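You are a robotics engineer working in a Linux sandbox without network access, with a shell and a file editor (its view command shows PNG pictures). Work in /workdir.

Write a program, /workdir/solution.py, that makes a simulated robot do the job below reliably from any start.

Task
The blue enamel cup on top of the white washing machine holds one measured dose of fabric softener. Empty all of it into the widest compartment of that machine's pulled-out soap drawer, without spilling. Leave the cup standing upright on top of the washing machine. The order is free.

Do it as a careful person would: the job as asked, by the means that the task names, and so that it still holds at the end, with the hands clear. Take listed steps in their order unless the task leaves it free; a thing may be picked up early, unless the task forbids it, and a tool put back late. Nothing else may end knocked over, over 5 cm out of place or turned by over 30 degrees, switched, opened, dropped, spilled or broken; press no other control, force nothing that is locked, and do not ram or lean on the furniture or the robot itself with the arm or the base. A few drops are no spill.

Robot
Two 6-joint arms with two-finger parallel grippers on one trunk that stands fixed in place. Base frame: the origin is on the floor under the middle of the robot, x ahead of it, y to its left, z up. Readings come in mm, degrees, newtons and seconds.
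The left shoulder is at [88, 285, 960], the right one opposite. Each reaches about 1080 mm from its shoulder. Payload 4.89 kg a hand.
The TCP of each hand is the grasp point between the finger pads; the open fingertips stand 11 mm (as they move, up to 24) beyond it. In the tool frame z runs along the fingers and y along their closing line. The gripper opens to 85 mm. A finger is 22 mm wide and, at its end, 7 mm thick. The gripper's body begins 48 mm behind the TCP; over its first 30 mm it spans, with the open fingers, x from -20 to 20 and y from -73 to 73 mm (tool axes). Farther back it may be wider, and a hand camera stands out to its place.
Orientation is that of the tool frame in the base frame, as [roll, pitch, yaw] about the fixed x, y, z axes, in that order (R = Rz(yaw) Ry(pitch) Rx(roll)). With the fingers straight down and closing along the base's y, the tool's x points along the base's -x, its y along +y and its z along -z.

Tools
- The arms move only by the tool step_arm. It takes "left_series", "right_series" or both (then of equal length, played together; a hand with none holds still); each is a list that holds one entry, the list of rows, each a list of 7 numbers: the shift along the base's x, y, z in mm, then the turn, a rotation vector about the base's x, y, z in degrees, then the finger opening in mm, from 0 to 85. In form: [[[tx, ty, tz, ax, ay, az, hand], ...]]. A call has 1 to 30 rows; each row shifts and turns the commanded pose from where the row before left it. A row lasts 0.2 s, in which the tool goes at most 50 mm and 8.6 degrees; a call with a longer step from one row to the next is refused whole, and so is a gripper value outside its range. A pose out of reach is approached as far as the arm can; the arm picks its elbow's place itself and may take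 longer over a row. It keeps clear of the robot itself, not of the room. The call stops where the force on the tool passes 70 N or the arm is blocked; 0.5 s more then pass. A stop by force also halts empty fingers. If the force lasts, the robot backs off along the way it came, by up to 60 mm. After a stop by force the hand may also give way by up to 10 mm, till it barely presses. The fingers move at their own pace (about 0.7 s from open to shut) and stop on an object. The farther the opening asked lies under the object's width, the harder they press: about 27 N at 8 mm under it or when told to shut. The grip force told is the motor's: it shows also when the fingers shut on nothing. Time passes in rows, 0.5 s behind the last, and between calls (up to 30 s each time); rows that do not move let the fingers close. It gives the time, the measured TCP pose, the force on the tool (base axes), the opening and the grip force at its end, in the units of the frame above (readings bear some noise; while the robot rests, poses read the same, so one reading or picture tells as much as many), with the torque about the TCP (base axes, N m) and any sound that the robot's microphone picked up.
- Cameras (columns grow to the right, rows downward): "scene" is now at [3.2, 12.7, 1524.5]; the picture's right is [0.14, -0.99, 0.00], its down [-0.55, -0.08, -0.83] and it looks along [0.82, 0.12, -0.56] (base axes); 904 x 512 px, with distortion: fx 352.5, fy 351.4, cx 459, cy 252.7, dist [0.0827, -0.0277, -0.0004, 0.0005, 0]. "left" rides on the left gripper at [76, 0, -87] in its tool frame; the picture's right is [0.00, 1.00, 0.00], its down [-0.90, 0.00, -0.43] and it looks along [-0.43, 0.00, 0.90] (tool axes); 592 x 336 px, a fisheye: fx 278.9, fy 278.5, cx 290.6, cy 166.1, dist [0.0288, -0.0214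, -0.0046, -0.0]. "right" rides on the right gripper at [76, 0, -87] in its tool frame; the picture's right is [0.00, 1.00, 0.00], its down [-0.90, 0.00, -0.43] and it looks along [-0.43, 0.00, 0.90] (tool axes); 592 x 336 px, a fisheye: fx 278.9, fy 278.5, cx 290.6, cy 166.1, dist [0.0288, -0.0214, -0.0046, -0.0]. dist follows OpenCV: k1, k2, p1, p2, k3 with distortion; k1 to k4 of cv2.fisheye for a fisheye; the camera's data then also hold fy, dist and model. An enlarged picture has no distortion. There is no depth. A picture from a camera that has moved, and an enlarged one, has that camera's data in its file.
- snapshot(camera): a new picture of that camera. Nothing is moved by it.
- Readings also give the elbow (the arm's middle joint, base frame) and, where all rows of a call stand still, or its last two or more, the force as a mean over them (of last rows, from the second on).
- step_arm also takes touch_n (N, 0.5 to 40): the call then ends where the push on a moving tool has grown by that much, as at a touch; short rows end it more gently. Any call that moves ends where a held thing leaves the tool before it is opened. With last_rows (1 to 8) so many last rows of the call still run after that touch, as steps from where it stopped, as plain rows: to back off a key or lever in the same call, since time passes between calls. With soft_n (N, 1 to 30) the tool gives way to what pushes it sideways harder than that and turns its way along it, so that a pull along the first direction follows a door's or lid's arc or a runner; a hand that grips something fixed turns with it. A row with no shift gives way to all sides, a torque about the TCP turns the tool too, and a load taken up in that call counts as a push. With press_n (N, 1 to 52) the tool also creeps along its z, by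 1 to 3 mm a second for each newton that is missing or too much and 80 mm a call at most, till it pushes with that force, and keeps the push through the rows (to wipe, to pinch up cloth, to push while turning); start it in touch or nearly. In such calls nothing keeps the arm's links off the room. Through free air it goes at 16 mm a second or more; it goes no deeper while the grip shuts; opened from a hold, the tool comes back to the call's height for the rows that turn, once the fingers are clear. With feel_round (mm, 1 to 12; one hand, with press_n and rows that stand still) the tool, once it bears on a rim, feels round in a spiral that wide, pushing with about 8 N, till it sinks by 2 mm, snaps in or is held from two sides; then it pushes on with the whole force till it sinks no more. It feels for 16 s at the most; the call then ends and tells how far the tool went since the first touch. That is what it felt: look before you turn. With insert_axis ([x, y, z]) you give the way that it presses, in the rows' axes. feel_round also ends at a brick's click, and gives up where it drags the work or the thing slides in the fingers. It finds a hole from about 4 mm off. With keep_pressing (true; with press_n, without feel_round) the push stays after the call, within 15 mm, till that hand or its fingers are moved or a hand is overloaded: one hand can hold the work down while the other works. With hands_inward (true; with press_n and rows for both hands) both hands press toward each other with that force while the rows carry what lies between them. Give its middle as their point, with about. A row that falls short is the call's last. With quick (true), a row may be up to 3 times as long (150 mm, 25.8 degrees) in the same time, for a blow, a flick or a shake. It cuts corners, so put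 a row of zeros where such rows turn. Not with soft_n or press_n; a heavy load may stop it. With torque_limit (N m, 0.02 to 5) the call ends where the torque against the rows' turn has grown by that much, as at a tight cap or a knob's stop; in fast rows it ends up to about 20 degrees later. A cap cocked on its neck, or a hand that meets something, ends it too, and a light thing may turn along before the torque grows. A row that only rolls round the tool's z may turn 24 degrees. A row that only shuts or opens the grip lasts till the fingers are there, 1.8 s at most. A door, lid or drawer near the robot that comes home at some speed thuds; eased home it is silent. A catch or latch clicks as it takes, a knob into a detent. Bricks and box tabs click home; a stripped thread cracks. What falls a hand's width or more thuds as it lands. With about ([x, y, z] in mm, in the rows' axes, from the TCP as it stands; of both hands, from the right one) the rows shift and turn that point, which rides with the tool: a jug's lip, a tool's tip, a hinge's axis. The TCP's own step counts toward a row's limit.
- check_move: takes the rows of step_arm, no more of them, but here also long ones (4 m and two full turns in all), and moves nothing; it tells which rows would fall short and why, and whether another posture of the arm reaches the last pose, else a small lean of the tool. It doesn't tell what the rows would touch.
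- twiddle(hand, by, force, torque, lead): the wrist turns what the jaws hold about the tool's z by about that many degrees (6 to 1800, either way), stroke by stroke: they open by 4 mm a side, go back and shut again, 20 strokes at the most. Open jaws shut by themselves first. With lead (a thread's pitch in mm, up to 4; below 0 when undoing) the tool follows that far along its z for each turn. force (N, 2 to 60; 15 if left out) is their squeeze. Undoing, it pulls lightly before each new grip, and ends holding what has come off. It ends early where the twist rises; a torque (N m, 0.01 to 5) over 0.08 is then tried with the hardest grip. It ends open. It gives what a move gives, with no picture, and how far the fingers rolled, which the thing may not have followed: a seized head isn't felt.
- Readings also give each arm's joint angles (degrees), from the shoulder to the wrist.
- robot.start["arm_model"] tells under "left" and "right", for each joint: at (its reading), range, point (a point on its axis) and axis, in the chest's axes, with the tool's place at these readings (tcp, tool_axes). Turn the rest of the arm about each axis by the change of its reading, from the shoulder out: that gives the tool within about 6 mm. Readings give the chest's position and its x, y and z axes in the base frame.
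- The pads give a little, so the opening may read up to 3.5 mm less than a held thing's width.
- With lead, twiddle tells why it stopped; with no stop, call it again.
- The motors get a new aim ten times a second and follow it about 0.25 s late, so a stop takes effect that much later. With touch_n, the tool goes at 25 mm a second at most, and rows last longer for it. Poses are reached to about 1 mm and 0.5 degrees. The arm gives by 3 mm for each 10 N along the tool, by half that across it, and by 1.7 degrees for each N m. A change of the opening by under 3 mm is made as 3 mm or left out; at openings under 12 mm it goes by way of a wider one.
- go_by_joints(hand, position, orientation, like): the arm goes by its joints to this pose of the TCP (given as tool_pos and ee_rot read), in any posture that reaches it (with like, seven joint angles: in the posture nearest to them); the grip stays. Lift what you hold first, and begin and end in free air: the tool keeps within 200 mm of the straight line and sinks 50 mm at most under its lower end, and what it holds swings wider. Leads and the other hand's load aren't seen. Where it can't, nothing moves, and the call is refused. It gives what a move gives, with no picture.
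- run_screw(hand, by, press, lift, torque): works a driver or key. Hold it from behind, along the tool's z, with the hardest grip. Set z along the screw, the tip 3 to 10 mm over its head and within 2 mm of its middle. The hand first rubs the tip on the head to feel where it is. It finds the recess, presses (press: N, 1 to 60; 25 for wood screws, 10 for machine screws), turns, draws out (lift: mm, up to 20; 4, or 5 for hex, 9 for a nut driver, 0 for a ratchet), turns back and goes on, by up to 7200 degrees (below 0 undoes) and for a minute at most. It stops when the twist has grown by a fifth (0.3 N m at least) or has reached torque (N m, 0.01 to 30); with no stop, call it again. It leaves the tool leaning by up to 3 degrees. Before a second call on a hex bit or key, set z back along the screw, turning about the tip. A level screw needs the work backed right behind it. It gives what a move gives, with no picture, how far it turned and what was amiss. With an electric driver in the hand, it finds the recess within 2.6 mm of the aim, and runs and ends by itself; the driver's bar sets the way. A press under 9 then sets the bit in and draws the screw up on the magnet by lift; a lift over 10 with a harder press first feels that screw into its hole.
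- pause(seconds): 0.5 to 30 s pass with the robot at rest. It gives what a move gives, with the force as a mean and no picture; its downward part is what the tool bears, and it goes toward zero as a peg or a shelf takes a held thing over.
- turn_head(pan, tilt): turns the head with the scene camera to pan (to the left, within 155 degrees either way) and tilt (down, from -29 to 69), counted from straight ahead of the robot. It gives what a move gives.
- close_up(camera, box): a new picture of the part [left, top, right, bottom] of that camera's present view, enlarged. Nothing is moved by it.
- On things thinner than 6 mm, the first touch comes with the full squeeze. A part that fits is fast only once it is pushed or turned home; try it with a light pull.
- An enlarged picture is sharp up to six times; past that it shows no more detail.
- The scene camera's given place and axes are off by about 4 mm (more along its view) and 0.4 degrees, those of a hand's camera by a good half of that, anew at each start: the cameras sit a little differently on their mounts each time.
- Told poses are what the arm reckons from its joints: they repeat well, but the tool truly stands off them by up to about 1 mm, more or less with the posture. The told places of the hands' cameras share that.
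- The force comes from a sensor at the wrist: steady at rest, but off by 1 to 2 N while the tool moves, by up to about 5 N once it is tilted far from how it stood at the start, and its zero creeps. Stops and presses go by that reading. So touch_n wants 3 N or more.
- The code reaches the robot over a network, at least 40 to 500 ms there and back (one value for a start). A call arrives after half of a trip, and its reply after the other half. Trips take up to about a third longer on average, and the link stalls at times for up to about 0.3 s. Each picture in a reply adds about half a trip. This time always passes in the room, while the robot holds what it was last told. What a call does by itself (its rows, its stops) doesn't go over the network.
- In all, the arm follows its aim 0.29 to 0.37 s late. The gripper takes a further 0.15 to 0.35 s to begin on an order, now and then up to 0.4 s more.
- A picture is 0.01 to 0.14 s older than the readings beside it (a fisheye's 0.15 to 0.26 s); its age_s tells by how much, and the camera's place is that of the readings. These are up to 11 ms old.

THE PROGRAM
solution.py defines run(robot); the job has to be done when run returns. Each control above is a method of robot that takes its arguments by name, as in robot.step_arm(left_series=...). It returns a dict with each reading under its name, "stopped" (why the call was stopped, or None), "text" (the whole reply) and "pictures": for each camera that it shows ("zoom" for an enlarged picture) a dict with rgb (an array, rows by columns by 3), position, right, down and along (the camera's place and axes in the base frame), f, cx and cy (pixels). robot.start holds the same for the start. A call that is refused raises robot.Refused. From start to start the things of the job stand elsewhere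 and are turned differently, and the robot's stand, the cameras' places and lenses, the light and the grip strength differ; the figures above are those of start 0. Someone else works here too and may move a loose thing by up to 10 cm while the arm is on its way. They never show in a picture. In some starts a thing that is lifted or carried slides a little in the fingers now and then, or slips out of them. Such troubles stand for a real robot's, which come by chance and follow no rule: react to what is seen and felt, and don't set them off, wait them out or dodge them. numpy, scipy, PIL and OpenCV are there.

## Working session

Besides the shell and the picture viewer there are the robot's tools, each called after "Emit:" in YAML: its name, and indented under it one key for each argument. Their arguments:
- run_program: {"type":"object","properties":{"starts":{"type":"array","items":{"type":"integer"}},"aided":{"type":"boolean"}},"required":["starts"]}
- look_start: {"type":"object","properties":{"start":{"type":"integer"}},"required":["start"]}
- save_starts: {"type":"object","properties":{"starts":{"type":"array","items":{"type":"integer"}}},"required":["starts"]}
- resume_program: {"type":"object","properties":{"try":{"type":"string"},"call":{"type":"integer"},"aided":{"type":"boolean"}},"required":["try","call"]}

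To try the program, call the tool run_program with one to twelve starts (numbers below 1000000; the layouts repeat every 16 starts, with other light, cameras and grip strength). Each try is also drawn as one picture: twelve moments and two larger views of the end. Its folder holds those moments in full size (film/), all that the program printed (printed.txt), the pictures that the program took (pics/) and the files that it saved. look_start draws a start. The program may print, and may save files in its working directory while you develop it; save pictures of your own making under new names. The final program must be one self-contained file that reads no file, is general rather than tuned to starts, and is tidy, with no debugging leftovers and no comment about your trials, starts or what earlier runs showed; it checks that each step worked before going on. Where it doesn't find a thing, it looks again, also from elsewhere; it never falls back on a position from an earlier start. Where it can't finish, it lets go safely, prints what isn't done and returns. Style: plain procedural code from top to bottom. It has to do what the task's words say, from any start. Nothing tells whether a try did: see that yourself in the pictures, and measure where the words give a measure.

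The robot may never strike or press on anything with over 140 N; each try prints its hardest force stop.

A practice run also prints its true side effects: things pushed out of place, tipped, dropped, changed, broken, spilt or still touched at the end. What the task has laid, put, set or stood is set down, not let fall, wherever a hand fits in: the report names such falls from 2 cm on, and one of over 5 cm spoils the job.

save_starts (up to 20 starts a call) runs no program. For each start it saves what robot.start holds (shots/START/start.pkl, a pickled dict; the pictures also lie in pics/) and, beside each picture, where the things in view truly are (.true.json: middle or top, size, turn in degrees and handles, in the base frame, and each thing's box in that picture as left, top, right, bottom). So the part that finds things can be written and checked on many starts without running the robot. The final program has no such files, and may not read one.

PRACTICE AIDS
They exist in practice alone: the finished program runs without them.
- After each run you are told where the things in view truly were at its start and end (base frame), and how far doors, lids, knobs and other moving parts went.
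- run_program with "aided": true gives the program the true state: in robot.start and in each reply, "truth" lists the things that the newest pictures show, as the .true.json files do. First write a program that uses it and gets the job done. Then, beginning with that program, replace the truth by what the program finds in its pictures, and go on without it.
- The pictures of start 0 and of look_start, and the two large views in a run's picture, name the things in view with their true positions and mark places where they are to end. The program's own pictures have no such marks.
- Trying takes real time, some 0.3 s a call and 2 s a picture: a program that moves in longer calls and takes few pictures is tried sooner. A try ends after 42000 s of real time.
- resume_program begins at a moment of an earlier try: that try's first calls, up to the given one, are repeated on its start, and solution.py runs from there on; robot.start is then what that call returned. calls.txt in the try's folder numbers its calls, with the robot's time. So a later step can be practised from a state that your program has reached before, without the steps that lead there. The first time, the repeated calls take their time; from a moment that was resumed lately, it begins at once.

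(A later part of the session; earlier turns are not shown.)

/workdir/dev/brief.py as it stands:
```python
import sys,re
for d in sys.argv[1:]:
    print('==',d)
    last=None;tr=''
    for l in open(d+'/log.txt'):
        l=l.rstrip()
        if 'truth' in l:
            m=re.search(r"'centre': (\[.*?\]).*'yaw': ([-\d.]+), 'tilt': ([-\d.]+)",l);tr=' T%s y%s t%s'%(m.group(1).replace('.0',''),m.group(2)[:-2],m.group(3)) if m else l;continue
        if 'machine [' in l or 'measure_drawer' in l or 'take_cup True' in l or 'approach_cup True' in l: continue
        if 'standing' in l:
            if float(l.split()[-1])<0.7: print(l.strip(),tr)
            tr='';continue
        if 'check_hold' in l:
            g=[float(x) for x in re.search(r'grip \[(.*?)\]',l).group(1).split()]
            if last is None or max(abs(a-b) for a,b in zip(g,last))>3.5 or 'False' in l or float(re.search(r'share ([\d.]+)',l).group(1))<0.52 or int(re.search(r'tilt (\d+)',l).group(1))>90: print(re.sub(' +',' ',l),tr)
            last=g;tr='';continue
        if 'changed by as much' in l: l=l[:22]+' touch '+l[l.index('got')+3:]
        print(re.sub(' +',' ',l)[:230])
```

```bash
cd /workdir; sed -n 1,420p dev/final.py
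```

```text
"""Empties the blue cup into the widest compartment of the soap drawer and stands it back on the machine.

Lengths are in mm, angles in degrees, poses are 4 x 4 matrices in the base frame.
Machine frame: origin on the floor under the front face, at the drawer's middle; u to the right, v into the machine.
Cup frame: origin in the middle of its foot, x toward the handle, z toward the mouth.
"""
import itertools

import cv2
import numpy as np
from scipy.spatial.transform import Rotation

UP = np.array([0.0, 0.0, 1.0])
SIDE = {"left": 1, "right": -1}

# The machine: heights, and boxes (low corner, high corner) that arm and cup keep out of.
TOP_Z, LID_Z, PANEL_Z, RIM_Z, FLOOR_Z = 850.0, 835.0, 823.0, 812.0, 755.0
DRAWER_HALF = 86
ROOM = np.array([
    [-114, -2, 0, 485, 600, TOP_Z],           # washing machine
    [-108, -230, 700, 108, -180, PANEL_Z],    # front of the drawer
    [-20, 435, 0, 280, 560, TOP_Z + 22],      # dish
    [300, 400, 0, 500, 560, TOP_Z + 320],     # spray bottle
    [-750, -12, 0, -130, 600, TOP_Z + 5],     # dryer
    [-750, 590, 0, 600, 700, 2500],           # back wall
    [500, -1500, 0, 600, 700, 2500],          # side wall
    [-750, 380, 1290, 600, 700, 1700]])       # wall cabinet
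# Its edges: height, middle (u, v), length along u and v, and the side that is brighter (0: a bright line).
DRAWER_EDGES = ([(RIM_Z, side * DRAWER_HALF, v, 0, 75, 0) for side in (-1, 1) for v in (-130, -50)]
                + [(z, u, v, 80, 0, sign) for z, v, sign in ((LID_Z, 0, 1), (PANEL_Z, -185, -1)) for u in (-43, 43)])
FAR_EDGES = ([(LID_Z, u, 0, 170, 0, 1) for u in (200, 380)] + [(TOP_Z, u, 550, 150, 0, -1) for u in (-30, 200)]
             + [(TOP_Z, u, v, 0, 180, sign) for u, sign in ((-112, 1), (483, -1)) for v in (95, 275)])
NEAR_EDGES = ([(RIM_Z, side * (DRAWER_HALF + 2), v, 0, 75, -side) for side in (-1, 1) for v in (-130, -50)]
              + [(PANEL_Z, side * 107, -194, 0, 12, -side) for side in (-1, 1)] + [(TOP_Z, -112, 30, 0, 50, 1)])

# The cup and the softener bottle.
FOOT_R, CUP_R, CUP_H, HANDLE_R = 37.5, 40.0, 80.0, 5.8
HANDLE = np.array([[40, 0, 66], [60, 0, 66], [69, 0, 62], [73, 0, 53], [72, 0, 42], [70, 0, 30],
                   [65, 0, 21], [56, 0, 17], [40, 0, 17]], float)
YAWS = np.arange(-180, 180, 3)
BOTTLE_R, BOTTLE_H = 33.0, 255.0

# The robot: joint ranges, spheres (x, y, z, radius) round the hand, and the outline of an open finger's pad.
JOINT_LOW = np.array([-170, -95, 2, -66, 12, -175])
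JOINT_HIGH = np.array([170, 112, 164, 273, 152, 175])
HAND = np.array([(0, side * y, z, r) for side in (-1, 1)
                 for y, z, r in ((47, 3, 13), (50, -18, 14), (60, -40, 18), (56, -78, 20))]
                + [(0, 0, z, 41) for z in (-85, -120, -160, -200)] + [(81, 0, -99, 21), (-42, 0, -100, 22)], float)
PAD = np.array([[12.5, 43, -24], [12.5, 43, 11.5], [-11.2, 43, 11.5], [-11.2, 43, -24]])
FINGER = np.array([[0, 46, 2], [0, 50, -40.0]])
PARK = {"left": [400, 480, 1200], "right": [380, -380, 1200]}
HEAD_POSES = [(5, 38), (-15, 42), (25, 42), (5, 25), (5, 52)]

# The way the job is done.
OPEN, HOLD = 85, 60          # finger openings
PITCH, GRIP_H = 42.0, 63.0   # the fingers point this far down and hold the cup this far over its foot
FAR, NEAR = 110, 55          # the hand stops this far from the grasp to look
CARRY = 20.0                 # height of the carried cup over the machine
LIP_V = -110                 # where along the drawer the lip is held
DRY_TILT, EMPTY_TILT, FULL_TILT = 42.0, 98.0, 110.0   # nothing runs yet, all has run out, the tilt aimed at

# How the cup may have moved in the fingers (ahead, up, lean): first the rough guesses, then the fine ones.
SLIDES = list(itertools.product((0, -8, 8), (0, -10, -20), (0, -12, 12))) + [(0, 9, 0), (0, 0, -24), (0, 0, 24)]
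SETTLINGS = [(0, 0, 0), (3, 2, -3), (-3, -2, 3), (6, 3, -6), (-6, -3, 6)]


class Unfinished(Exception):
    """The job cannot be carried on."""


# ---------------------------------------------------------------- poses

def turn(axis, degrees):
    vector = np.radians(np.asarray(degrees, float))[..., None] * np.eye(3)["xyz".index(axis)]
    return Rotation.from_rotvec(vector.reshape(-1, 3)).as_matrix().reshape(vector.shape[:-1] + (3, 3))


def frame(R=np.eye(3), p=np.zeros(3)):
    T = np.zeros(np.broadcast_shapes(np.shape(R)[:-2], np.shape(p)[:-1]) + (4, 4))
    T[..., :3, :3], T[..., :3, 3], T[..., 3, 3] = R, p, 1
    return T


def shifted(T, by):
    return frame(T[..., :3, :3], T[..., :3, 3] + by)


def backed(tool, by):
    return shifted(tool, -by * tool[..., :3, 2])


def place(T, points):
    return np.einsum("...ij,nj->...ni", T[..., :3, :3], points) + T[..., None, :3, 3]


def wrap(degrees):
    return (degrees + 180) % 360 - 180


def heading(vector):
    return np.degrees(np.arctan2(vector[..., 1], vector[..., 0]))


def tilt_of(cup):
    return np.degrees(np.arccos(np.clip(cup[2, 2], -1, 1)))


def difference(A, B):
    """The shift and the rotation vector that lead from pose A to pose B."""
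    return B[:3, 3] - A[:3, 3], Rotation.from_matrix(B[:3, :3] @ A[:3, :3].T).as_rotvec(degrees=True)


def close_to(A, B, mm, degrees):
    shift, spin = difference(A, B)
    return np.linalg.norm(shift) < mm and np.linalg.norm(spin) < degrees


def subdivided(poses, mm, degrees):
    """The straight way through the poses, in steps no longer than given."""
    path = [poses[0]]
    for A, B in zip(poses, poses[1:]):
        shift, spin = difference(A, B)
        steps = int(max(np.linalg.norm(shift) / mm, np.linalg.norm(spin) / degrees)) + 1
        s = np.arange(1, steps + 1)[:, None] / steps
        path += list(frame(Rotation.from_rotvec(s * spin, degrees=True).as_matrix() @ A[:3, :3], A[:3, 3] + s * shift))


# ---------------------------------------------------------------- planning

def arm_shape(hand, tool):
    """Joint angles, spare reach, and spheres round hand and forearm, for any array of tool poses."""
    side, x, z = SIDE[hand], tool[..., :3, 0], tool[..., :3, 2]
    shoulder, upper, fore = np.array([60, 420 * side, 960.0]), 425, 392
    wrist = tool[..., :3, 3] - 242 * z
    d = wrist - shoulder
    pan = np.arctan2(d[..., 1], d[..., 0]) + side * np.arcsin(np.minimum(134 / np.hypot(d[..., 0], d[..., 1]), 1))
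    ahead = np.stack([np.cos(pan), np.sin(pan), 0 * pan], -1)
    inward = side * np.cross(ahead, UP)
    link = side * np.cross(inward, z)
    link /= np.linalg.norm(link, axis=-1, keepdims=True) + 1e-9
    end = wrist - 100 * link
    out, up = ((end - shoulder) * ahead).sum(-1), end[..., 2] - shoulder[2]
    span = np.hypot(out, up)
    bend = np.arccos(np.clip((span ** 2 - upper ** 2 - fore ** 2) / (2 * upper * fore), -1, 1))
    lean = np.arctan2(out, up) - np.arctan2(fore * np.sin(bend), upper + fore * np.cos(bend))
    nod = (lean + bend + np.pi / 2 - np.arctan2((link * ahead).sum(-1), link[..., 2]) + 1.33) % (2 * np.pi) - 1.33
    roll = side * np.arctan2((np.cross(link, x) * z).sum(-1), -(x * link).sum(-1))
    joints = np.degrees(np.stack([-side * pan, lean, bend, nod, np.arccos((z * inward).sum(-1)), roll], -1))
    elbow = shoulder + upper * (np.sin(lean)[..., None] * ahead + np.cos(lean)[..., None] * UP)
    links = [wrist - 20 * z, wrist - 50 * link] + [end - t * inward for t in (0, 50, 100, 147)]
    links += [(1 - s) * (end - 127 * inward) + s * elbow for s in np.linspace(0.15, 1, 6)]
    centres = np.concatenate([place(tool, HAND[:, :3]), np.stack(links, -2)], -2)
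    return joints, upper + fore - span, centres, np.r_[HAND[:, 3], [46] * len(links)]


def clearance(state, centres, radii):
    """The least gap between these spheres and the room, the drawer's walls and the bottle."""
    local = (centres - state["machine"][:3, 3]) @ state["machine"][:3, :3]
    gap = np.inf
    for box in state["boxes"]:
        outside = np.maximum(box[:3] - local, local - box[3:])
        gap = np.minimum(gap, np.linalg.norm(np.maximum(outside, 0), axis=-1) + np.minimum(outside.max(-1), 0))
    if "bottle" in state:
        offset = centres - state["bottle"]
        sideways = np.hypot(offset[..., 0], offset[..., 1]) - BOTTLE_R - 5
        gap = np.minimum(gap, np.maximum(sideways, offset[..., 2] - BOTTLE_H))
    return (gap - radii).min(-1)


def arm_margin(state, hand, path):
    """How well a path of the tool keeps off the room, the joints' stops and the end of the reach (about mm)."""
    joints, reach, centres, radii = arm_shape(hand, path)
    to_stops = np.minimum(joints - JOINT_LOW, JOINT_HIGH - joints)[..., [0, 1, 3, 4, 5]].min(-1)
    margin = np.minimum.reduce([clearance(state, centres, radii), 2 * to_stops, 3 * reach]).min(-1)
    return np.where(np.abs(np.diff(joints, axis=-2)).max((-1, -2)) < 60, margin, -100)


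def cup_margin(state, path):
    ring = CUP_R * turn("z", np.arange(0, 360, 15))[:, :, 0]
    points = np.concatenate([ring + h * UP for h in (0, CUP_H / 2, CUP_H)] + [HANDLE])
    return clearance(state, place(path, points), np.r_[[0] * 3 * len(ring), [HANDLE_R] * len(HANDLE)]).min(-1)


def pour_path(state, tilt, lip, towards, swing, gap):
    """Poses of the cup as it tilts toward the drawer's front with its lip over the compartment.

    lip is the lip's angle from the handle, towards the pour's angle from the drawer's length, swing a turn about
    the vertical that is used up before the softener runs, and gap the lip's last height over the drawer's walls.
    """
    tilt = np.asarray(tilt, float) + 0 * lip
    direction = heading(-state["machine"][:3, 1]) + towards + swing * np.clip(1 - tilt / DRY_TILT, 0, 1)
    R = turn("z", direction) @ turn("y", tilt)
    lowest = RIM_Z + gap + (TOP_Z + CARRY - RIM_Z - gap) * np.clip((60 - tilt) / 30, 0, 1)
    height = lowest + CUP_H * np.maximum(np.cos(np.radians(tilt)), 0) + 0.5 * np.maximum(tilt - 95, 0)
    spot = state["machine"][:3] @ [np.mean(state["compartment"]), LIP_V, 0, 1]
    return frame(R @ turn("z", -lip + 0 * tilt), spot + height[..., None] * UP - R @ [CUP_R, 0, CUP_H])


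def grasp_path(hand, grasp):
    """The tool's way from its parking place to the grasp."""
    return subdivided([parked(hand), backed(grasp, FAR + 60), backed(grasp, FAR), grasp], 60, 15)


def can_carry(state, hand, cup, grip, pour, margin):
    path = subdivided([cup, shifted(cup, CARRY * UP), pour_path(state, 0, *pour)], 25, 12)
    return arm_margin(state, hand, path @ grip) > margin and cup_margin(state, path[1:]) > margin - 3


def best_pours(state, hand, cup, grip):
    """The best few ways to pour with this grip, each with its merit. A low lip splashes least."""
    lips = [lip for lip in wrap(heading(grip[:3, 2]) + np.arange(-60, 61, 15)) if abs(lip) >= 45]
    pours = np.array(list(itertools.product(lips, (-20, 0, 20), (-90, -45, 0, 45, 90, 135), (-4, 6, 16, 30))))
    paths = pour_path(state, np.linspace(0, FULL_TILT, 13), *pours.T[..., None])
    margin = np.minimum(arm_margin(state, hand, paths @ grip), cup_margin(state, paths) + 6)
    lip, towards, swing, gap = pours.T
    merit = (2 * np.minimum(margin, 20) - 0.6 * gap - 0.15 * abs(towards) - 0.03 * abs(swing)
             - 0.3 * np.maximum(75 - abs(lip), 0))
    good = ((merit[i], pours[i]) for i in np.argsort(-merit)
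            if margin[i] > 8 and can_carry(state, hand, cup, grip, pours[i], 8))
    return list(itertools.islice(good, 3))


def plans(state, cup):
    """Yields (hand, grip, pour), the better ones first. The handle lies before or behind the fingers."""
    grasps = []
    for hand, approach in itertools.product(SIDE, np.r_[-45:46:5, 140:221:5]):
        grip = frame(turn("z", approach) @ turn("y", 90 + PITCH), GRIP_H * UP)
        margin = arm_margin(state, hand, grasp_path(hand, cup @ grip))
        if margin > 8:
            by_handle = np.interp(abs(wrap(approach)), [0, 34, 48, 138, 153], [-15, 0, -8, -8, 0])
            roll = abs(arm_shape(hand, cup @ grip)[0][5])
            grasps.append((min(margin, 30) + by_handle - 0.1 * roll, hand, grip))
    grasps.sort(key=lambda grasp: -grasp[0])
    for first in range(0, len(grasps), 6):
        found = [(merit + more, hand, grip, pour) for merit, hand, grip in grasps[first:first + 6]
                 for more, pour in best_pours(state, hand, cup, grip)]
        for _, hand, grip, pour in sorted(found, key=lambda plan: -plan[0]):
            yield hand, grip, pour


# ---------------------------------------------------------------- reading pictures

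def project(picture, points):
    x, y, z = ((points - picture["position"]) @ picture[axis] for axis in ("right", "down", "along"))
    off_axis = np.hypot(x, y) + 1e-9
    t, terms = np.arctan2(off_axis, z), list(picture.get("dist", []))
    if picture.get("model") != "fisheye":
        t, terms = np.tan(np.minimum(t, 1.05)), terms[:2]
    scale = np.minimum(t, 1.75) * np.polyval(terms[::-1] + [1], np.minimum(t, 1.75) ** 2) / off_axis
    return np.stack([picture["cx"] + picture["f"] * x * scale,
                     picture["cy"] + picture.get("fy", picture["f"]) * y * scale], -1)


def pixels_per_mm(picture, cup):
    return picture["f"] / np.linalg.norm(cup[:3] @ [0, 0, CUP_H / 2, 1] - picture["position"])


def sample(image, pixels):
    return cv2.remap(image, pixels.astype(np.float32), None, cv2.INTER_LINEAR, borderMode=cv2.BORDER_REPLICATE)


def log_colours(picture):
    return np.log(cv2.GaussianBlur(picture["rgb"].astype(np.float32), (0, 0), 0.7) + 10)


def colour_masks(picture):
    """Where the picture shows the cup's enamel and the bottle's purple, judged against its white parts."""
    colours = log_colours(picture)
    few = colours[::4, ::4].reshape(-1, 3)
    white = np.median(few[few.sum(1) >= np.percentile(few.sum(1), 65)], 0)
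    red, green, blue = np.moveaxis(colours - white, -1, 0)
    enamel = (blue - red > 0.22) & (green - red > -0.03) & (blue - green > 0.13)
    purple = (blue - green > 0.3) & (red - green > 0.15)
    return enamel * np.clip((-red - 0.45) / 0.35, 0, 1), purple.astype(np.float32)


def plan_view(picture, grey, machine, us, vs, z):
    """The picture as seen from straight above, for things at height z."""
    grid = np.stack(np.broadcast_arrays(us, vs[:, None], z), -1)
    return sample(grey, project(picture, grid @ machine[:3, :3].T + machine[:3, 3]))


def ridge(view, wide):
    return view - np.maximum(np.roll(view, wide, -1), np.roll(view, -wide, -1))


def match_machine(picture, guess, edges, reach, turns, step):
    """The machine's pose near guess whose edges show best in the picture, and how well they do (0 to 1)."""
    grey = log_colours(picture).mean(-1)
    n = int(reach / step)
    middles = np.array(edges)[:, 1:3].T
    us, vs = (step * np.arange((m.min() - 95) // step - n, (m.max() + 95) // step + n) for m in middles)
    best = guess, 0
    for angle in turns:
        machine = guess @ frame(turn("z", angle))
        views = {z: plan_view(picture, grey, machine, us, vs, z) for z in {edge[0] for edge in edges}}
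        total = 0
        for z, u, v, long_u, long_v, sign in edges:
            view = cv2.blur(views[z], (int(long_u / step) | 1, int(long_v / step) | 1))
            if sign:
                line = sign * cv2.Sobel(view, -1, int(long_u == 0), int(long_v == 0)) / 4
            else:
                line = 2 * ridge(view, round(5 / step))
            i, j = np.searchsorted(vs, v - step / 2), np.searchsorted(us, u - step / 2)
            line = np.maximum(line[i - n:i + n + 1, j - n:j + n + 1], 0)
            total = total + line / (line + 0.03 * step ** 0.5)
        total = cv2.GaussianBlur(total, (0, 0), 0.8) / len(edges)
        i, j = np.unravel_index(total.argmax(), total.shape)
        if total[i, j] > best[1]:
            best = machine @ frame(p=step * np.array([j - n, i - n, 0])), total[i, j]
    return best


def widest_compartment(picture, machine):
    """The u of the two walls of the widest of the drawer's three compartments."""
    us = np.arange(-DRAWER_HALF, DRAWER_HALF + 1.0)
    view = plan_view(picture, log_colours(picture).mean(-1), machine, us, np.arange(-170.0, -20), RIM_Z)
    strength = np.where(abs(us) < DRAWER_HALF - 20, ridge(view.mean(0), 5), -1)
    first = us[strength.argmax()]
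    second = us[np.where(abs(us - first) > 20, strength, -1).argmax()]
    walls = np.sort([-DRAWER_HALF, first, second, DRAWER_HALF])
    widest = np.diff(walls).argmax()
    return walls[widest:widest + 2]


def floor_roughness(picture, machine, compartment):
    """How mottled the compartment's floor looks: it is smooth until softener lies on it."""
    us = np.mean(compartment) + np.arange(-25.0, 26)
    view = plan_view(picture, log_colours(picture).mean(-1), machine, us, np.arange(-165.0, -15), FLOOR_Z)
    along = cv2.GaussianBlur(view, (0, 0), 2)
    return np.median(abs(along[8:] - 2 * along[4:-4] + along[:-8]))


def search_top(picture, machine, mask, radius, heights, top):
    """The spot on the machine where an upright round thing of the mask's colour fits best, and how well."""
    spots = place(machine, np.array([(u, v, TOP_Z) for u in range(-100, 475, 5) for v in range(10, 540, 5)]))
    towards = ((picture["position"] - spots) * [1, 1, 0])[:, None]
    towards /= np.linalg.norm(towards, axis=-1, keepdims=True)
    mask = np.pad(mask[1:-1, 1:-1], 1)

    def shown(pattern):
        aside, before, height = np.array(pattern).T[..., None]
        points = spots[:, None] + radius * (aside * np.cross(UP, towards) + before * towards) + height * UP
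        return sample(mask, project(picture, points)).mean(1)

    score = shown([(a, np.sqrt(1 - a * a), h) for a in (-0.8, -0.4, 0, 0.4, 0.8) for h in heights])
    score -= 0.5 * shown([(a, 0, h) for a in (-1.25, 1.25) for h in heights])
    score -= 0.6 * shown([(a, before, h) for a in (-0.3, 0, 0.3) for before, h in ((1.3, 0), (0, top))])
    return spots[score.argmax()], score.max()


def search_cup(picture, machine):
    return search_top(picture, machine, colour_masks(picture)[0], CUP_R, (8, 25, 45, 70), CUP_H + 5)


def search_bottle(picture, machine):
    return search_top(picture, machine, colour_masks(picture)[1], BOTTLE_R, (8, 16, 150, 175), BOTTLE_H - 15)


def fit_outline(picture, outline, spread, searches):
    """Changes the parameters of a dark thing's outline until it lies on the picture's edges.

    outline gives lines of points for the parameters, spread tells how far each is likely to change, and searches
    how many pixels off an edge is sought in each round. Gives the parameters and the share of points that fit.
    """
    red = np.where(picture.get("hidden", False), np.nan, np.exp(log_colours(picture)[..., 0] / 2))
    spread = np.array(spread, float)
    change = 0 * spread

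    def misses(parameters):
        return ((project(picture, outline(parameters)).reshape(-1, 2) - edges) * normals).sum(1)

    for search in searches:
        pixels = project(picture, outline(change))
        tangents = np.gradient(pixels, axis=1).reshape(-1, 2)
        normals = tangents[:, ::-1] * [1, -1] / (np.linalg.norm(tangents, axis=1, keepdims=True) + 1e-9)
        pixels, offsets = pixels.reshape(-1, 2), np.arange(-search - 1, search + 1.1, 0.25)
        profiles = sample(red, pixels[:, None] + offsets[:, None] * normals[:, None])
        rises = np.nan_to_num(profiles[:, 8:] - profiles[:, :-8]) * np.exp(-0.5 * (offsets[4:-4] / search) ** 2)
        edges = pixels + offsets[4:-4][rises.argmax(1), None] * normals
        weights = np.clip(rises.max(1) - 0.3, 0, 1)
        slopes = np.stack([misses(change + 0.01 * e) - misses(change) for e in np.eye(len(change))], 1) / 0.01
        for _ in range(3):
            miss = misses(change)
            trust = weights / (4 + (8 * miss / search) ** 2)
            change = change - np.linalg.solve(slopes.T @ (trust[:, None] * slopes) + np.diag(spread ** -2),
                                              slopes.T @ (trust * miss) + change / spread ** 2)
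    return change, np.mean((abs(misses(change)) < 0.5 * searches[-1]) & (weights > 0.1))


def pad_outline(tool):
    s = np.linspace(0.15, 0.85, 12)[:, None]
    lines = PAD[:-1, None] * (1 - s) + PAD[1:, None] * s
    return np.concatenate([lines[:, ::-1], lines * [1, -1, 1]]) @ tool[:3, :3].T + tool[:3, 3]


def cup_outline(cup, eye):
    """Foot, side, rim and side of the cup's wall as seen from eye."""
    x, y, z = (eye - cup[:3, 3]) @ cup[:3, :3]
    s = np.linspace(0.06, 0.94, 24)
    half = np.arccos(FOOT_R / max(np.hypot(x, y), CUP_R))
    angles = np.arctan2(y, x) + half * np.stack([1 - 2 * s, -1 + 0 * s, 2 * s - 1, 1 + 0 * s])
    rise = np.stack([0 * s, s, 1 + 0 * s, 1 - s])
    radii = FOOT_R + (CUP_R - FOOT_R) * rise
    radii[2] -= 2.5 * np.clip((z - CUP_H) / 10, 0, 1)
    points = np.stack([radii * np.cos(angles), radii * np.sin(angles), 2.5 + (CUP_H - 2.5) * rise], -1)
    return points @ cup[:3, :3].T + cup[:3, 3]


def nudged(cup, change):
    """The cup shifted along its x, y and z, and leant about its x and y at the height of the grip."""
    R = Rotation.from_rotvec([change[3], change[4], 0], degrees=True).as_matrix()
    return cup @ frame(R, change[:3] + GRIP_H * (UP - R @ UP))


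def fit_cup(picture, cup, spread, search):
    searches = np.maximum(pixels_per_mm(picture, cup) * search * np.array([1, 0.6, 0.3, 0.15, 0]), 2.5)
    change, share = fit_outline(picture, lambda c: cup_outline(nudged(cup, c), picture["position"]), spread, searches)
    return nudged(cup, change), share
```

```bash
cd /workdir; sed -n 420,830p dev/final.py
```

```text
    return nudged(cup, change), share


def fit_standing_cup(picture, cup, search):
    for reach in (search, search / 2):
        fitted, share = fit_cup(picture, cup, [reach, reach, 2, 0.3, 0.3], reach)
        cup = frame(cup[:3, :3], [*fitted[:2, 3], TOP_Z])
    return cup, share


def stroke(shape, pixels, width):
    points = np.round(16 * pixels).astype(np.int32)
    return cv2.polylines(np.zeros(shape, np.uint8), [points], False, 1, max(round(width), 1), shift=4) > 0


def fit_held_cup(picture, tool, grip):
    """The grip as the hand's camera shows it: the cup may have slid and leant between the pads."""
    fingers = [project(picture, place(tool, FINGER * [1, side, 1])) for side in (-1, 1)]
    left, right = (stroke(picture["rgb"].shape[:2], finger, 0.22 * picture["f"]) for finger in fingers)
    picture = dict(picture, hidden=left | right)
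    to_fingers = frame(turn("z", heading(grip[:3, 1]) - 90))
    cup = tool @ np.linalg.inv(grip) @ to_fingers
    for slips, search in ((SLIDES, 6), (SETTLINGS, 3)):
        guesses = [nudged(cup, np.array([ahead, 0, up, 0, lean])) for ahead, up, lean in slips]
        fits = [fit_cup(picture, guess, [8, 2, 8, 3, 8], search) for guess in guesses]
        cup, share = max(fits, key=lambda fit: fit[1] + 0.03 * close_to(fit[0], cup, 4, 3))
    return to_fingers @ np.linalg.inv(cup) @ tool, share


def handle_scores(picture, cup, yaws):
    """For each heading, how much of a handle shows: as enamel beside the cup, or by its edges before the wall."""
    red, scale = log_colours(picture)[..., 0], pixels_per_mm(picture, cup)
    ring = turn("z", np.arange(0, 360, 5))[:, :, 0]
    rims = project(picture, place(cup, np.r_[FOOT_R * ring, CUP_R * ring + CUP_H * UP]))
    hull = cv2.convexHull(rims.astype(np.float32))[:, 0]
    body = cv2.fillConvexPoly(np.zeros(red.shape, np.uint8), np.round(16 * hull).astype(np.int32), 1, shift=4) > 0
    border = stroke(red.shape, np.r_[hull, hull[:1]], 1.5 * scale)
    colour = (1.5 * colour_masks(picture)[0] - 0.5) * ~(body | border)
    edges = (np.clip(5 * scale * np.hypot(*np.gradient(red)), 0, 1) - 0.4) * (body & ~border)
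    scores = []
    for handle in place(frame(turn("z", yaws), cup[:3, 3]), HANDLE):
        outer, inner = (stroke(red.shape, project(picture, handle), width * scale) for width in (12, 9))
        in_front = (handle[0] - cup[:3, 3])[:2] @ (picture["position"] - handle[0])[:2] > 0
        scores.append(colour[inner].sum() + in_front * edges[outer & ~inner].sum())
    return np.array(scores) / scale ** 2


# ---------------------------------------------------------------- moving and looking

def tool_pose(state, hand):
    readings = state["readings"]
    R = Rotation.from_euler("xyz", readings[hand + "_ee_rot"], degrees=True).as_matrix()
    return frame(R, readings[hand + "_tool_pos"])


def parked(hand):
    return frame(turn("y", 180), PARK[hand])


def series(hand, path, opening):
    rows = [np.r_[difference(A, B) + (opening,)].tolist() for A, B in zip(path, path[1:])]
    return {hand + "_series": [rows]}


def move(robot, state, hand, poses, opening, mm=40, degrees=7, **options):
    """Takes the tool through the poses, and tells whether it arrived."""
    path = subdivided([tool_pose(state, hand), *poses], mm, degrees)
    for first in range(0, len(path) - 1, 30):
        part = path[first:first + 31]
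        state["readings"] = robot.step_arm(**series(hand, part, opening), **options)
        if state["readings"]["stopped"] or not close_to(tool_pose(state, hand), part[-1], 4, 2.5):
            return False
    return True


def set_fingers(robot, state, hand, opening):
    state["readings"] = robot.step_arm(**series(hand, [np.eye(4)] * 3, opening))


def travel(robot, state, hand, target):
    """Takes the open hand to target, high enough to keep clear of the room, and tells whether it arrived."""
    start = tool_pose(state, hand)
    if close_to(start, target, 3, 2):
        return True
    ways = [[backed(start, first), backed(target, last), target] for first in (0, 60, 140) for last in (0, 60, 140)]
    margins = [min(arm_margin(state, hand, subdivided([start, *way], 30, 10)), 25) for way in ways]
    return max(margins) > 0 and move(robot, state, hand, ways[np.argmax(margins)], OPEN)


def park(robot, state, but=None):
    for hand in SIDE:
        if hand != but and not travel(robot, state, hand, parked(hand)):
            raise Unfinished(f"the {hand} arm finds no way back")


def zoom(robot, camera, picture, point, half):
    """An enlarged picture of the part of the camera's view that lies round point, half mm up and down."""
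    rows, columns = picture["rgb"].shape[:2]
    high = np.clip(picture["f"] * half / np.linalg.norm(point - picture["position"]), rows / 12, rows / 2)
    size = high * np.array([columns / rows, 1])
    middle = np.clip(project(picture, point), size, [columns, rows] - size)
    return robot.close_up(camera=camera, box=np.r_[middle - size, middle + size].astype(int).tolist())["pictures"]["zoom"]


def head_views(robot, state):
    """Yields the head's picture and its enlarged middle, for one direction of the head after the other."""
    for pan, tilt in HEAD_POSES:
        state["readings"] = robot.turn_head(pan=pan, tilt=tilt)
        scene = robot.snapshot(camera="scene")["pictures"]["scene"]
        yield scene, zoom(robot, "scene", scene, scene["position"] + 1000 * scene["along"], 400)


def hand_view(robot, state, hand, calibrate=False):
    """A picture of the hand's camera, its place corrected by where it sees the open fingers."""
    picture, tool = robot.snapshot(camera=hand)["pictures"][hand], tool_pose(state, hand)
    if calibrate:
        offset, share = fit_outline(picture, lambda c: pad_outline(tool @ frame(p=c)), [5, 5, 5], [24, 16, 10, 6, 4, 2.5])
        if share > 0.8:
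            state["camera offset"][hand] = offset
    return dict(picture, position=picture["position"] - tool[:3, :3] @ state["camera offset"][hand])


# ---------------------------------------------------------------- the steps of the job

def find_machine(robot, state):
    for _, picture in head_views(robot, state):
        ahead = picture["position"] + picture["along"] * (TOP_Z - picture["position"][2]) / picture["along"][2]
        machine, score = match_machine(picture, frame(p=ahead * [1, 1, 0]), DRAWER_EDGES + FAR_EDGES,
                                       400, np.arange(-81, 82, 3), 5)
        if score > 0.36:
            state["machine"], state["boxes"] = machine, ROOM
            return
    raise Unfinished("the washing machine with its open drawer was not found")


def drawer_views(robot, state):
    """Yields enlarged pictures of the drawer from above, from one side after the other."""
    for hand, yaw in (("left", 75), ("left", 90), ("right", 90)):
        park(robot, state, but=hand)
        if travel(robot, state, hand, state["machine"] @ frame(turn("z", yaw) @ turn("y", 172), [0, -115, 1040])):
            picture = hand_view(robot, state, hand, calibrate=True)
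            enlarged = zoom(robot, hand, picture, state["machine"][:3] @ [0, -90, RIM_Z, 1], 100)
            yield dict(enlarged, position=picture["position"])


def measure_drawer(robot, state):
    for picture in drawer_views(robot, state):
        machine, score = match_machine(picture, state["machine"], DRAWER_EDGES + NEAR_EDGES,
                                       30, np.arange(-6, 6.1, 0.5), 1)
        left, right = compartment = widest_compartment(picture, machine)
        if score > 0.45 and 70 < right - left < 110:
            walls = [[-DRAWER_HALF - 2, -185, 740, left + 2, 0, RIM_Z], [right - 2, -185, 740, DRAWER_HALF + 2, 0, RIM_Z]]
            state["machine"], state["compartment"], state["boxes"] = machine, compartment, np.r_[ROOM, walls]
            state["dry floor"] = floor_roughness(picture, machine, compartment)
            return
    raise Unfinished("the drawer's widest compartment was not made out")


def find_cup(robot, state):
    """The standing cup as the head sees it, and how well each heading in yaws suits its handle."""
    park(robot, state)
    for scene, picture in head_views(robot, state):
        spot, score = search_bottle(picture, state["machine"])
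        if score > 0.45:
            state["bottle"] = spot
        spot, score = search_cup(picture, state["machine"])
        if score > 0.5:
            picture = zoom(robot, "scene", scene, spot + CUP_H / 2 * UP, 120)
            cup, share = fit_standing_cup(picture, frame(p=spot), 10)
            if share > 0.5:
                return cup, handle_scores(picture, cup, YAWS)
    raise Unfinished("the cup was not found standing on the machine")


def choose_plan(robot, state, cup):
    """The best plan that the robot itself confirms to be in reach."""
    for hand, grip, pour in itertools.islice(plans(state, cup), 60):
        cups = [cup, shifted(cup, CARRY * UP), *pour_path(state, np.linspace(0, FULL_TILT, 13), *pour)]
        path = [tool_pose(state, hand), backed(cup @ grip, FAR), *(cups @ grip)]
        if "every row is in reach" in robot.check_move(**series(hand, path, OPEN))["text"]:
            return hand, grip, pour
    raise Unfinished("no way was found to take the cup and pour from it")


def plan_holds(state, cup, hand, grip, pour):
    way_in = np.array([backed(cup @ grip, back) for back in (FAR, NEAR, 0)])
    return arm_margin(state, hand, way_in) > 4 and can_carry(state, hand, cup, grip, pour, 4)


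def approach_cup(robot, state):
    """Brings an open hand before the cup, by a plan that suits what its camera shows from there.

    Gives the cup's pose and the plan, or None where the cup is not where the head saw it.
    """
    cup, scores = find_cup(robot, state)
    for _ in range(3):
        cup = frame(turn("z", YAWS[scores.argmax()]), cup[:3, 3])
        hand, grip, pour = choose_plan(robot, state, cup)
        park(robot, state, but=hand)
        if not travel(robot, state, hand, backed(cup @ grip, FAR)):
            return None
        picture = hand_view(robot, state, hand, calibrate=True)
        spot, score = search_cup(picture, state["machine"])
        if score < 0.4 or np.linalg.norm(spot - cup[:3, 3]) > 35:
            return None
        cup, share = fit_standing_cup(picture, frame(cup[:3, :3], spot), 10)
        if share < 0.55:
            return None
        spot, score = search_bottle(picture, state["machine"])
        if score > 0.75:
            state["bottle"] = spot
        scores = scores + handle_scores(picture, cup, YAWS)
        if abs(wrap(YAWS[scores.argmax()] - heading(cup[:3, 0]))) <= 6 and plan_holds(state, cup, hand, grip, pour):
            return cup, (hand, grip, pour)
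    return None


def take_cup(robot, state, cup, hand, grip):
    """Closes the fingers round the standing cup, and tells whether they hold it."""
    for _ in range(3):
        if not move(robot, state, hand, [backed(cup @ grip, NEAR)], OPEN, mm=15):
            return False
        cup, share = fit_standing_cup(hand_view(robot, state, hand, calibrate=True), cup, 6)
        if share < 0.55:
            return False
        if close_to(tool_pose(state, hand), backed(cup @ grip, NEAR), 2.5, 2.5):
            break
    if not move(robot, state, hand, [cup @ grip], OPEN, mm=5, touch_n=6):
        return False
    seen, share = fit_cup(hand_view(robot, state, hand), cup, [5, 5, 2, 1, 1], 5)
    if share < 0.4 or not close_to(seen, cup, 7, 5):
        return False
    set_fingers(robot, state, hand, HOLD)
    state["hand"], state["grip"], state["home"] = hand, grip, cup
    return check_hold(robot, state)


def holding(state):
    return "hand" in state and abs(state["readings"][state["hand"] + "_opening"] - 2 * CUP_R) < 8


def held_cup(state):
    return tool_pose(state, state["hand"]) @ np.linalg.inv(state["grip"])


def check_hold(robot, state):
    """Measures anew how the cup sits in the fingers, and tells whether it sits firmly."""
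    state["firm"] = False
    if holding(state):
        hand = state["hand"]
        grip, share = fit_held_cup(hand_view(robot, state, hand), tool_pose(state, hand), state["grip"])
        if share > 0.38:
            state["grip"], state["firm"] = grip, np.hypot(*grip[:2, 3]) < 14 and grip[2, 3] < CUP_H - 3
    return state["firm"]


def carry(robot, state, cups, mm=25, degrees=6):
    """Takes the held cup through the poses, and tells whether it arrived and still sits firmly."""
    arrived = holding(state) and move(robot, state, state["hand"], np.array(cups) @ state["grip"], HOLD, mm, degrees)
    return check_hold(robot, state) and arrived


def tilt_cup(robot, state, pour, first, last, step, rest=0):
    tilts = np.linspace(first, last, int(abs(last - first) / step) + 2)[1:]
    return carry(robot, state, pour_path(state, np.r_[tilts, [last] * rest], *pour), 40, 7.5)


def can_pour(state, pour):
    tools = pour_path(state, np.linspace(0, FULL_TILT - 4, 13), *pour) @ state["grip"]
    return arm_margin(state, state["hand"], tools) > 0


def inside_edge(state, cup):
    """How far behind the machine's front edge the cup's foot is."""
    return (cup[..., :3, 3] - state["machine"][:3, 3]) @ state["machine"][:3, 1]


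def standing_places(state, pour):
    """Upright poses of the cup on the machine, along the way from its own place toward the drawer."""
    way = subdivided([state["home"], shifted(pour_path(state, 0, *pour), -CARRY * UP)], 10, 5)
    return way[:max(np.sum(inside_edge(state, way) > 70), 1)]


def pour_out(robot, state, pour):
    """Carries the cup to the drawer, tips it out and rights it. Tells whether it was tipped far enough."""
    lifted, before_edge = shifted(standing_places(state, pour)[[0, -1]], CARRY * UP)
    for cup, mm in ((lifted, 7), (before_edge, 25), (pour_path(state, 0, *pour), 25)):
        if not (carry(robot, state, [cup], mm) and can_pour(state, pour)):
            return False
    if tilt_cup(robot, state, pour, 0, DRY_TILT, 4) and can_pour(state, pour):
        for _ in range(3):
            if tilt_of(held_cup(state)) < FULL_TILT - 6:
                tilt_cup(robot, state, pour, tilt_of(held_cup(state)), FULL_TILT, 2.8, rest=5)
    emptied = holding(state) and tilt_of(held_cup(state)) > EMPTY_TILT
    if emptied:
        state["readings"] = robot.pause(seconds=1)
    for _ in range(3):
        if tilt_of(held_cup(state)) > 25:
            tilt_cup(robot, state, pour, tilt_of(held_cup(state)), 0, 5)
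    return emptied


def bring_back(robot, state, pour):
    """Takes the cup over its own place or the nearest one in reach. If it sits loosely, the first place will do."""
    places = standing_places(state, pour)
    for _ in range(4):
        cup = held_cup(state)
        aim = state["home"] if state["firm"] else cup
        margins = arm_margin(state, state["hand"], np.stack([places, shifted(places, CARRY * UP)], 1) @ state["grip"])
        spot = places[np.argmin(np.linalg.norm(places[:, :2, 3] - aim[:2, 3], axis=1) + 20 * np.maximum(3 - margins, 0))]
        if np.linalg.norm(cup[:2, 3] - spot[:2, 3]) < 15 and tilt_of(cup) < 5:
            return
        righted = frame(turn("z", heading(cup[:3, 0])), [*cup[:2, 3], TOP_Z + CARRY])
        carry(robot, state, [righted, shifted(spot, CARRY * UP)])


def put_down(robot, state):
    """Lowers the held cup until it stands."""
    for _ in range(3):
        hand, cup = state["hand"], held_cup(state)
        if not holding(state):
            return
        if inside_edge(state, cup) < min(inside_edge(state, state["home"]) - 15, 45):
            raise Unfinished("the cup could not be brought back, and is kept in the hand so that it does not fall")
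        height = cup[2, 3] - FOOT_R * np.sin(np.radians(tilt_of(cup))) - TOP_Z
        if height < 3:
            return
        move(robot, state, hand, [shifted(tool_pose(state, hand), -(height + 8) * UP)], HOLD, mm=2.5, touch_n=3.5)
        check_hold(robot, state)


def withdraw(robot, state, hand):
    """Draws the empty hand back from the cup. Shut fingers rise out of it before they open."""
    state.pop("hand", None)
    opening = state["readings"][hand + "_opening"]
    if opening < 2 * CUP_R - 8:
        move(robot, state, hand, [shifted(tool_pose(state, hand), 30 * UP)], opening, mm=10)
    set_fingers(robot, state, hand, OPEN)
    tool = tool_pose(state, hand)
    move(robot, state, hand, [backed(tool, np.clip((TOP_Z + 140 - tool[2, 3]) / 0.67, 0, FAR))], OPEN, mm=12)


def check_cup_stands(robot, state, hand):
    """The hand looks whether the cup stands upright on the machine; where it is in doubt, the head has to find it."""
    picture = hand_view(robot, state, hand)
    spot, score = search_cup(picture, state["machine"])
    cup, share = fit_cup(picture, frame(p=spot), [10, 10, 5, 5, 5], 10)
    if score < 0.4 or share < 0.55 or tilt_of(cup) > 6:
        find_cup(robot, state)


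def softener_arrived(robot, state):
    return any(floor_roughness(picture, state["machine"], state["compartment"]) > 1.5 * state["dry floor"] + 0.004
               for picture in drawer_views(robot, state))


def do_job(robot, state):
    for hand in SIDE:
        if not move(robot, state, hand, [parked(hand)], OPEN):
            raise Unfinished(f"the {hand} arm could not be taken out of the view")
    find_machine(robot, state)
    measure_drawer(robot, state)
    for _ in range(8):
        found = approach_cup(robot, state)
        if found is None:
            continue
        cup, (hand, grip, pour) = found
        emptied = take_cup(robot, state, cup, hand, grip) and pour_out(robot, state, pour)
        state["pours"] += emptied
        if holding(state):
            bring_back(robot, state, pour)
            put_down(robot, state)
        withdraw(robot, state, hand)
        if emptied:
            check_cup_stands(robot, state, hand)
            if softener_arrived(robot, state):
                return
        if state["pours"] == 2:
            raise Unfinished("no softener is seen in the compartment")
    raise Unfinished("the cup could not be taken and kept in the fingers")


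def run(robot):
    state = {"readings": robot.start, "camera offset": {hand: np.zeros(3) for hand in SIDE}, "pours": 0}
    try:
        do_job(robot, state)
    except (Unfinished, robot.Refused) as trouble:
        print(f"Not done: {trouble}. The cup has {'' if state['pours'] else 'not '}been tipped out.")
        return
    for hand in SIDE:
        travel(robot, state, hand, parked(hand))
    print("Done: the softener is in the widest compartment and the cup stands on the machine.")
```

```bash
cd /workdir; cat dev/ends.py; python dev/ends.py 015 1; for s in 63 65 66 68 71 73 75; do echo == $s; python dev/brief.py runs/015_start$s | tail -25; done
```

```text
import sys,glob
from PIL import Image,ImageDraw
run=sys.argv[1];n=int(sys.argv[2])
ds=sorted(glob.glob(f'/workdir/runs/{run}_start*'),key=lambda d:int(d.split('start')[1]))
w=400
cols=4
rows=(len(ds)+cols-1)//cols
W=Image.new('RGB',(w*cols,w*n*rows))
for i,d in enumerate(ds):
    z=sorted(glob.glob(d+'/pics/*_zoom.png'))[-n:]
    for k,f in enumerate(z):
        im=Image.open(f).convert('RGB')
        if im.width==im.height: im=im.crop((60,40,540,520))
        im=im.resize((w,w),Image.LANCZOS);ImageDraw.Draw(im).text((4,4),d.split('_')[-1],fill='yellow')
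        W.paste(im,(w*(i%cols),w*(n*(i//cols)+k)))
W.save('/workdir/pics/m.png')
== 63
== runs/015_start63
 roughness 2.1
 20.5 find_cup [931.6 104.6] 177 64 bottle [1192.1 241.1 850. ]
 20.5 choose_plan right appr -155 [-170. 0. 90. 6.]
 40.6 check_hold True open 79.2 43.5 grip [-0.4 0.3 63.6 42.1] share 0.74 tilt 1 foot [940.8 99.4 850.1]  T[922, 100, 890] y177 t0
 62.6 check_hold True open 79.2 43.6 grip [-1.7 0.2 64.1 43. ] share 0.70 tilt 111 foot [683.6 122.7 891.6]  T[655, 89, 895] y-107 t109
 73.1 check_hold True open 79.2 43.3 grip [-2.1 0.6 62.6 49.9] share 0.71 tilt 7 foot [619. 101.8 871.7]  T[604, 120, 909] y124 t8
 73.1 pour_out True
 77.4 bring_back True
 80.7 move right FALS touch [ -0.1 -0.5 -10.4] [-0. -0.1 -0.1] [-0.6, 2.1, 1.8] []
 80.7 check_hold True open 79.2 43.8 grip [ 1.7 -0. 59.9 55.2] share 0.68 tilt 6 foot [943. 100.9 853.8]  T[921, 101, 891] y176 t5
 80.7 put_down [-0.6, 2.1, 1.8]
 roughness 48.3
 94.9 softener_arrived True
== 65
== runs/015_start65
 roughness 3.5
 23.5 find_cup [989.1 219.1] -168 7 bottle [1109.6 170.8 850. ]
 23.5 choose_plan left appr 165 [165. -20. 0. 16.]
 45.2 check_hold True open 81.4 35.2 grip [-2.1 -0.1 63.5 40.8] share 0.54 tilt 1 foot [986.7 220.6 850.3]  T[968, 216, 890] y-167 t0
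 69.3 check_hold True open 79.9 34.8 grip [-1.3 -1.9 64.7 41.2] share 0.66 tilt 111 foot [731.7 65.5 899.8]  T[689, 54, 901] y153 t109
 77.8 check_hold True open 79.2 35.1 grip [ 1.2 -0.4 62.8 47.6] share 0.61 tilt 7 foot [708. 53.2 873. ]  T[721, 71, 910] y50 t5
 77.8 pour_out True
 85.5 check_hold False open 79.9 34.4 grip [-2. 0.6 81.5 48.1] share 0.76 tilt 1 foot [990.6 217.7 852. ]  T[974, 211, 890] y-156 t0
 85.5 bring_back False
 85.5 put_down [0.2, -0.8, 3.6]
 roughness 51.9
 95.4 softener_arrived True
== 66
== runs/015_start66
 roughness 2.6
 19.8 find_cup [831.8 100.2] 87 566 bottle [1029.8 245.6 850. ]
 19.8 choose_plan left appr -155 [-170. -20. 0. 16.]
 35.8 check_hold True open 80.1 40.7 grip [-0.3 0.4 62.7 41.5] share 0.73 tilt 1 foot [837. 96.5 850.7]  T[837, 115, 890] y90 t0
 55.5 check_hold True open 79.2 40.8 grip [-1.2 -0.5 63.1 43.8] share 0.64 tilt 111 foot [696.7 100.9 901. ]  T[658, 80, 902] y-127 t110
 63.1 pour_out True
 67.1 bring_back True
 70.2 move left FALSE touch [-0.4 -0.5 -9.4] [-0.1 0. 0. ] [-0.1, -0.9, -1.2] []
 70.2 put_down [-0.1, -0.9, -1.2]
 roughness 19.6
 79.2 softener_arrived True
== 68
== runs/015_start68
 roughness 2.8
 24.6 find_cup [916.8 178.2] 30 14 bottle [1159.9 195.7 850. ]
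 24.6 choose_plan left appr -35 [-65. 0. 0. 16.]
 44.5 check_hold True open 81.3 21.0 grip [-0.5 0.7 63.2 42.2] share 0.77 tilt 1 foot [925.3 170.1 850.4]  T[941, 179, 890] y32 t0
 68.4 check_hold True open 81.3 21.1 grip [ 0.5 0.2 64. 42.6] share 0.70 tilt 110 foot [791.6 86.4 900.3]  T[779, 50, 879] y-37 t110
 77.3 pour_out True
 83.3 bring_back True
 87.5 move left FALSE touch [-0.7 -0.5 -7.5] [ 0.1 -0. 0. ] [-1.7, -0.6, 3.9] []
 87.5 put_down [-1.7, -0.6, 3.9]
 roughness 37.1
 97.4 softener_arrived True
== 71
== runs/015_start71
 roughness 3.4
standing [1027.   267.4] share 0.65  T[1013, 280, 890] y101 t0
 22.1 find_cup [1027. 267.4] 96 721 bottle [1310.8 194.9 850. ]
 22.1 choose_plan left appr -155 [175. -20. 0. 16.]
 42.7 check_hold True open 80.8 26.8 grip [-0.8 0.3 62.6 41.8] share 0.74 tilt 1 foot [1017.8 261.5 850.5]  T[1014, 280, 890] y101 t0
 62.8 check_hold True open 80.0 26.9 grip [-2.5 0.6 63.5 40.2] share 0.67 tilt 113 foot [804.1 65.4 902. ]  T[763, 49, 903] y-176 t111
 71.0 pour_out True
 75.5 bring_back True
 79.2 move left FALSE touch [-0.1 -0.6 -7.2] [-0. 0.1 0. ] [3.9, 1.9, 0.3] []
 79.2 put_down [3.9, 1.9, 0.3]
 roughness 38.3
 88.7 softener_arrived True
== 73
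== runs/015_start73
 roughness 4.4
 20.9 find_cup [859.9 116.1] 171 29 bottle [1089.8 193.4 850. ]
 20.9 choose_plan right appr -155 [-170. 0. 90. 6.]
 40.3 check_hold True open 79.6 45.5 grip [-0.8 0.7 63.1 40.8] share 0.75 tilt 2 foot [865.4 110.5 850.2]  T[848, 113, 890] y171 t0
 60.8 check_hold True open 79.6 44.9 grip [-0.9 -0.1 63.8 40.3] share 0.57 tilt 111 foot [718.3 84.5 892.1]  T[690, 52, 895] y-108 t109
 71.0 pour_out True
 74.5 bring_back True
 77.7 move right FALS touch [-0.6 0.1 -8.2] [-0.1 -0. 0.1] [0.4, -0.8, 0.6] []
 77.7 put_down [0.4, -0.8, 0.6]
 roughness 28.3
 91.9 softener_arrived True
== 75
== runs/015_start75
 roughness 2.2
 20.9 find_cup [889.9 313.7] -36 502 bottle [1185.9 224.5 850. ]
 20.9 choose_plan left appr 35 [65. 20. 0. 16.]
 35.6 check_hold True open 81.3 26.9 grip [ 0.2 0.6 62. 42.2] share 0.77 tilt 0 foot [888.4 305.3 851.1]  T[903, 295, 890] y-37 t0
 57.1 check_hold True open 81.3 26.6 grip [ 0. -0.4 62.3 40.6] share 0.61 tilt 112 foot [703.8 165.9 901.8]  T[673, 143, 879] y146 t110
 64.9 pour_out True
 71.6 bring_back True
 74.9 move left FALSE touch [-0.6 -0.3 -8.3] [ 0.2 -0. -0.1] [-0.8, 0.2, -0.1] []
 74.9 put_down [-0.8, 0.2, -0.1]
 roughness 33.2
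 83.0 softener_arrived True
```

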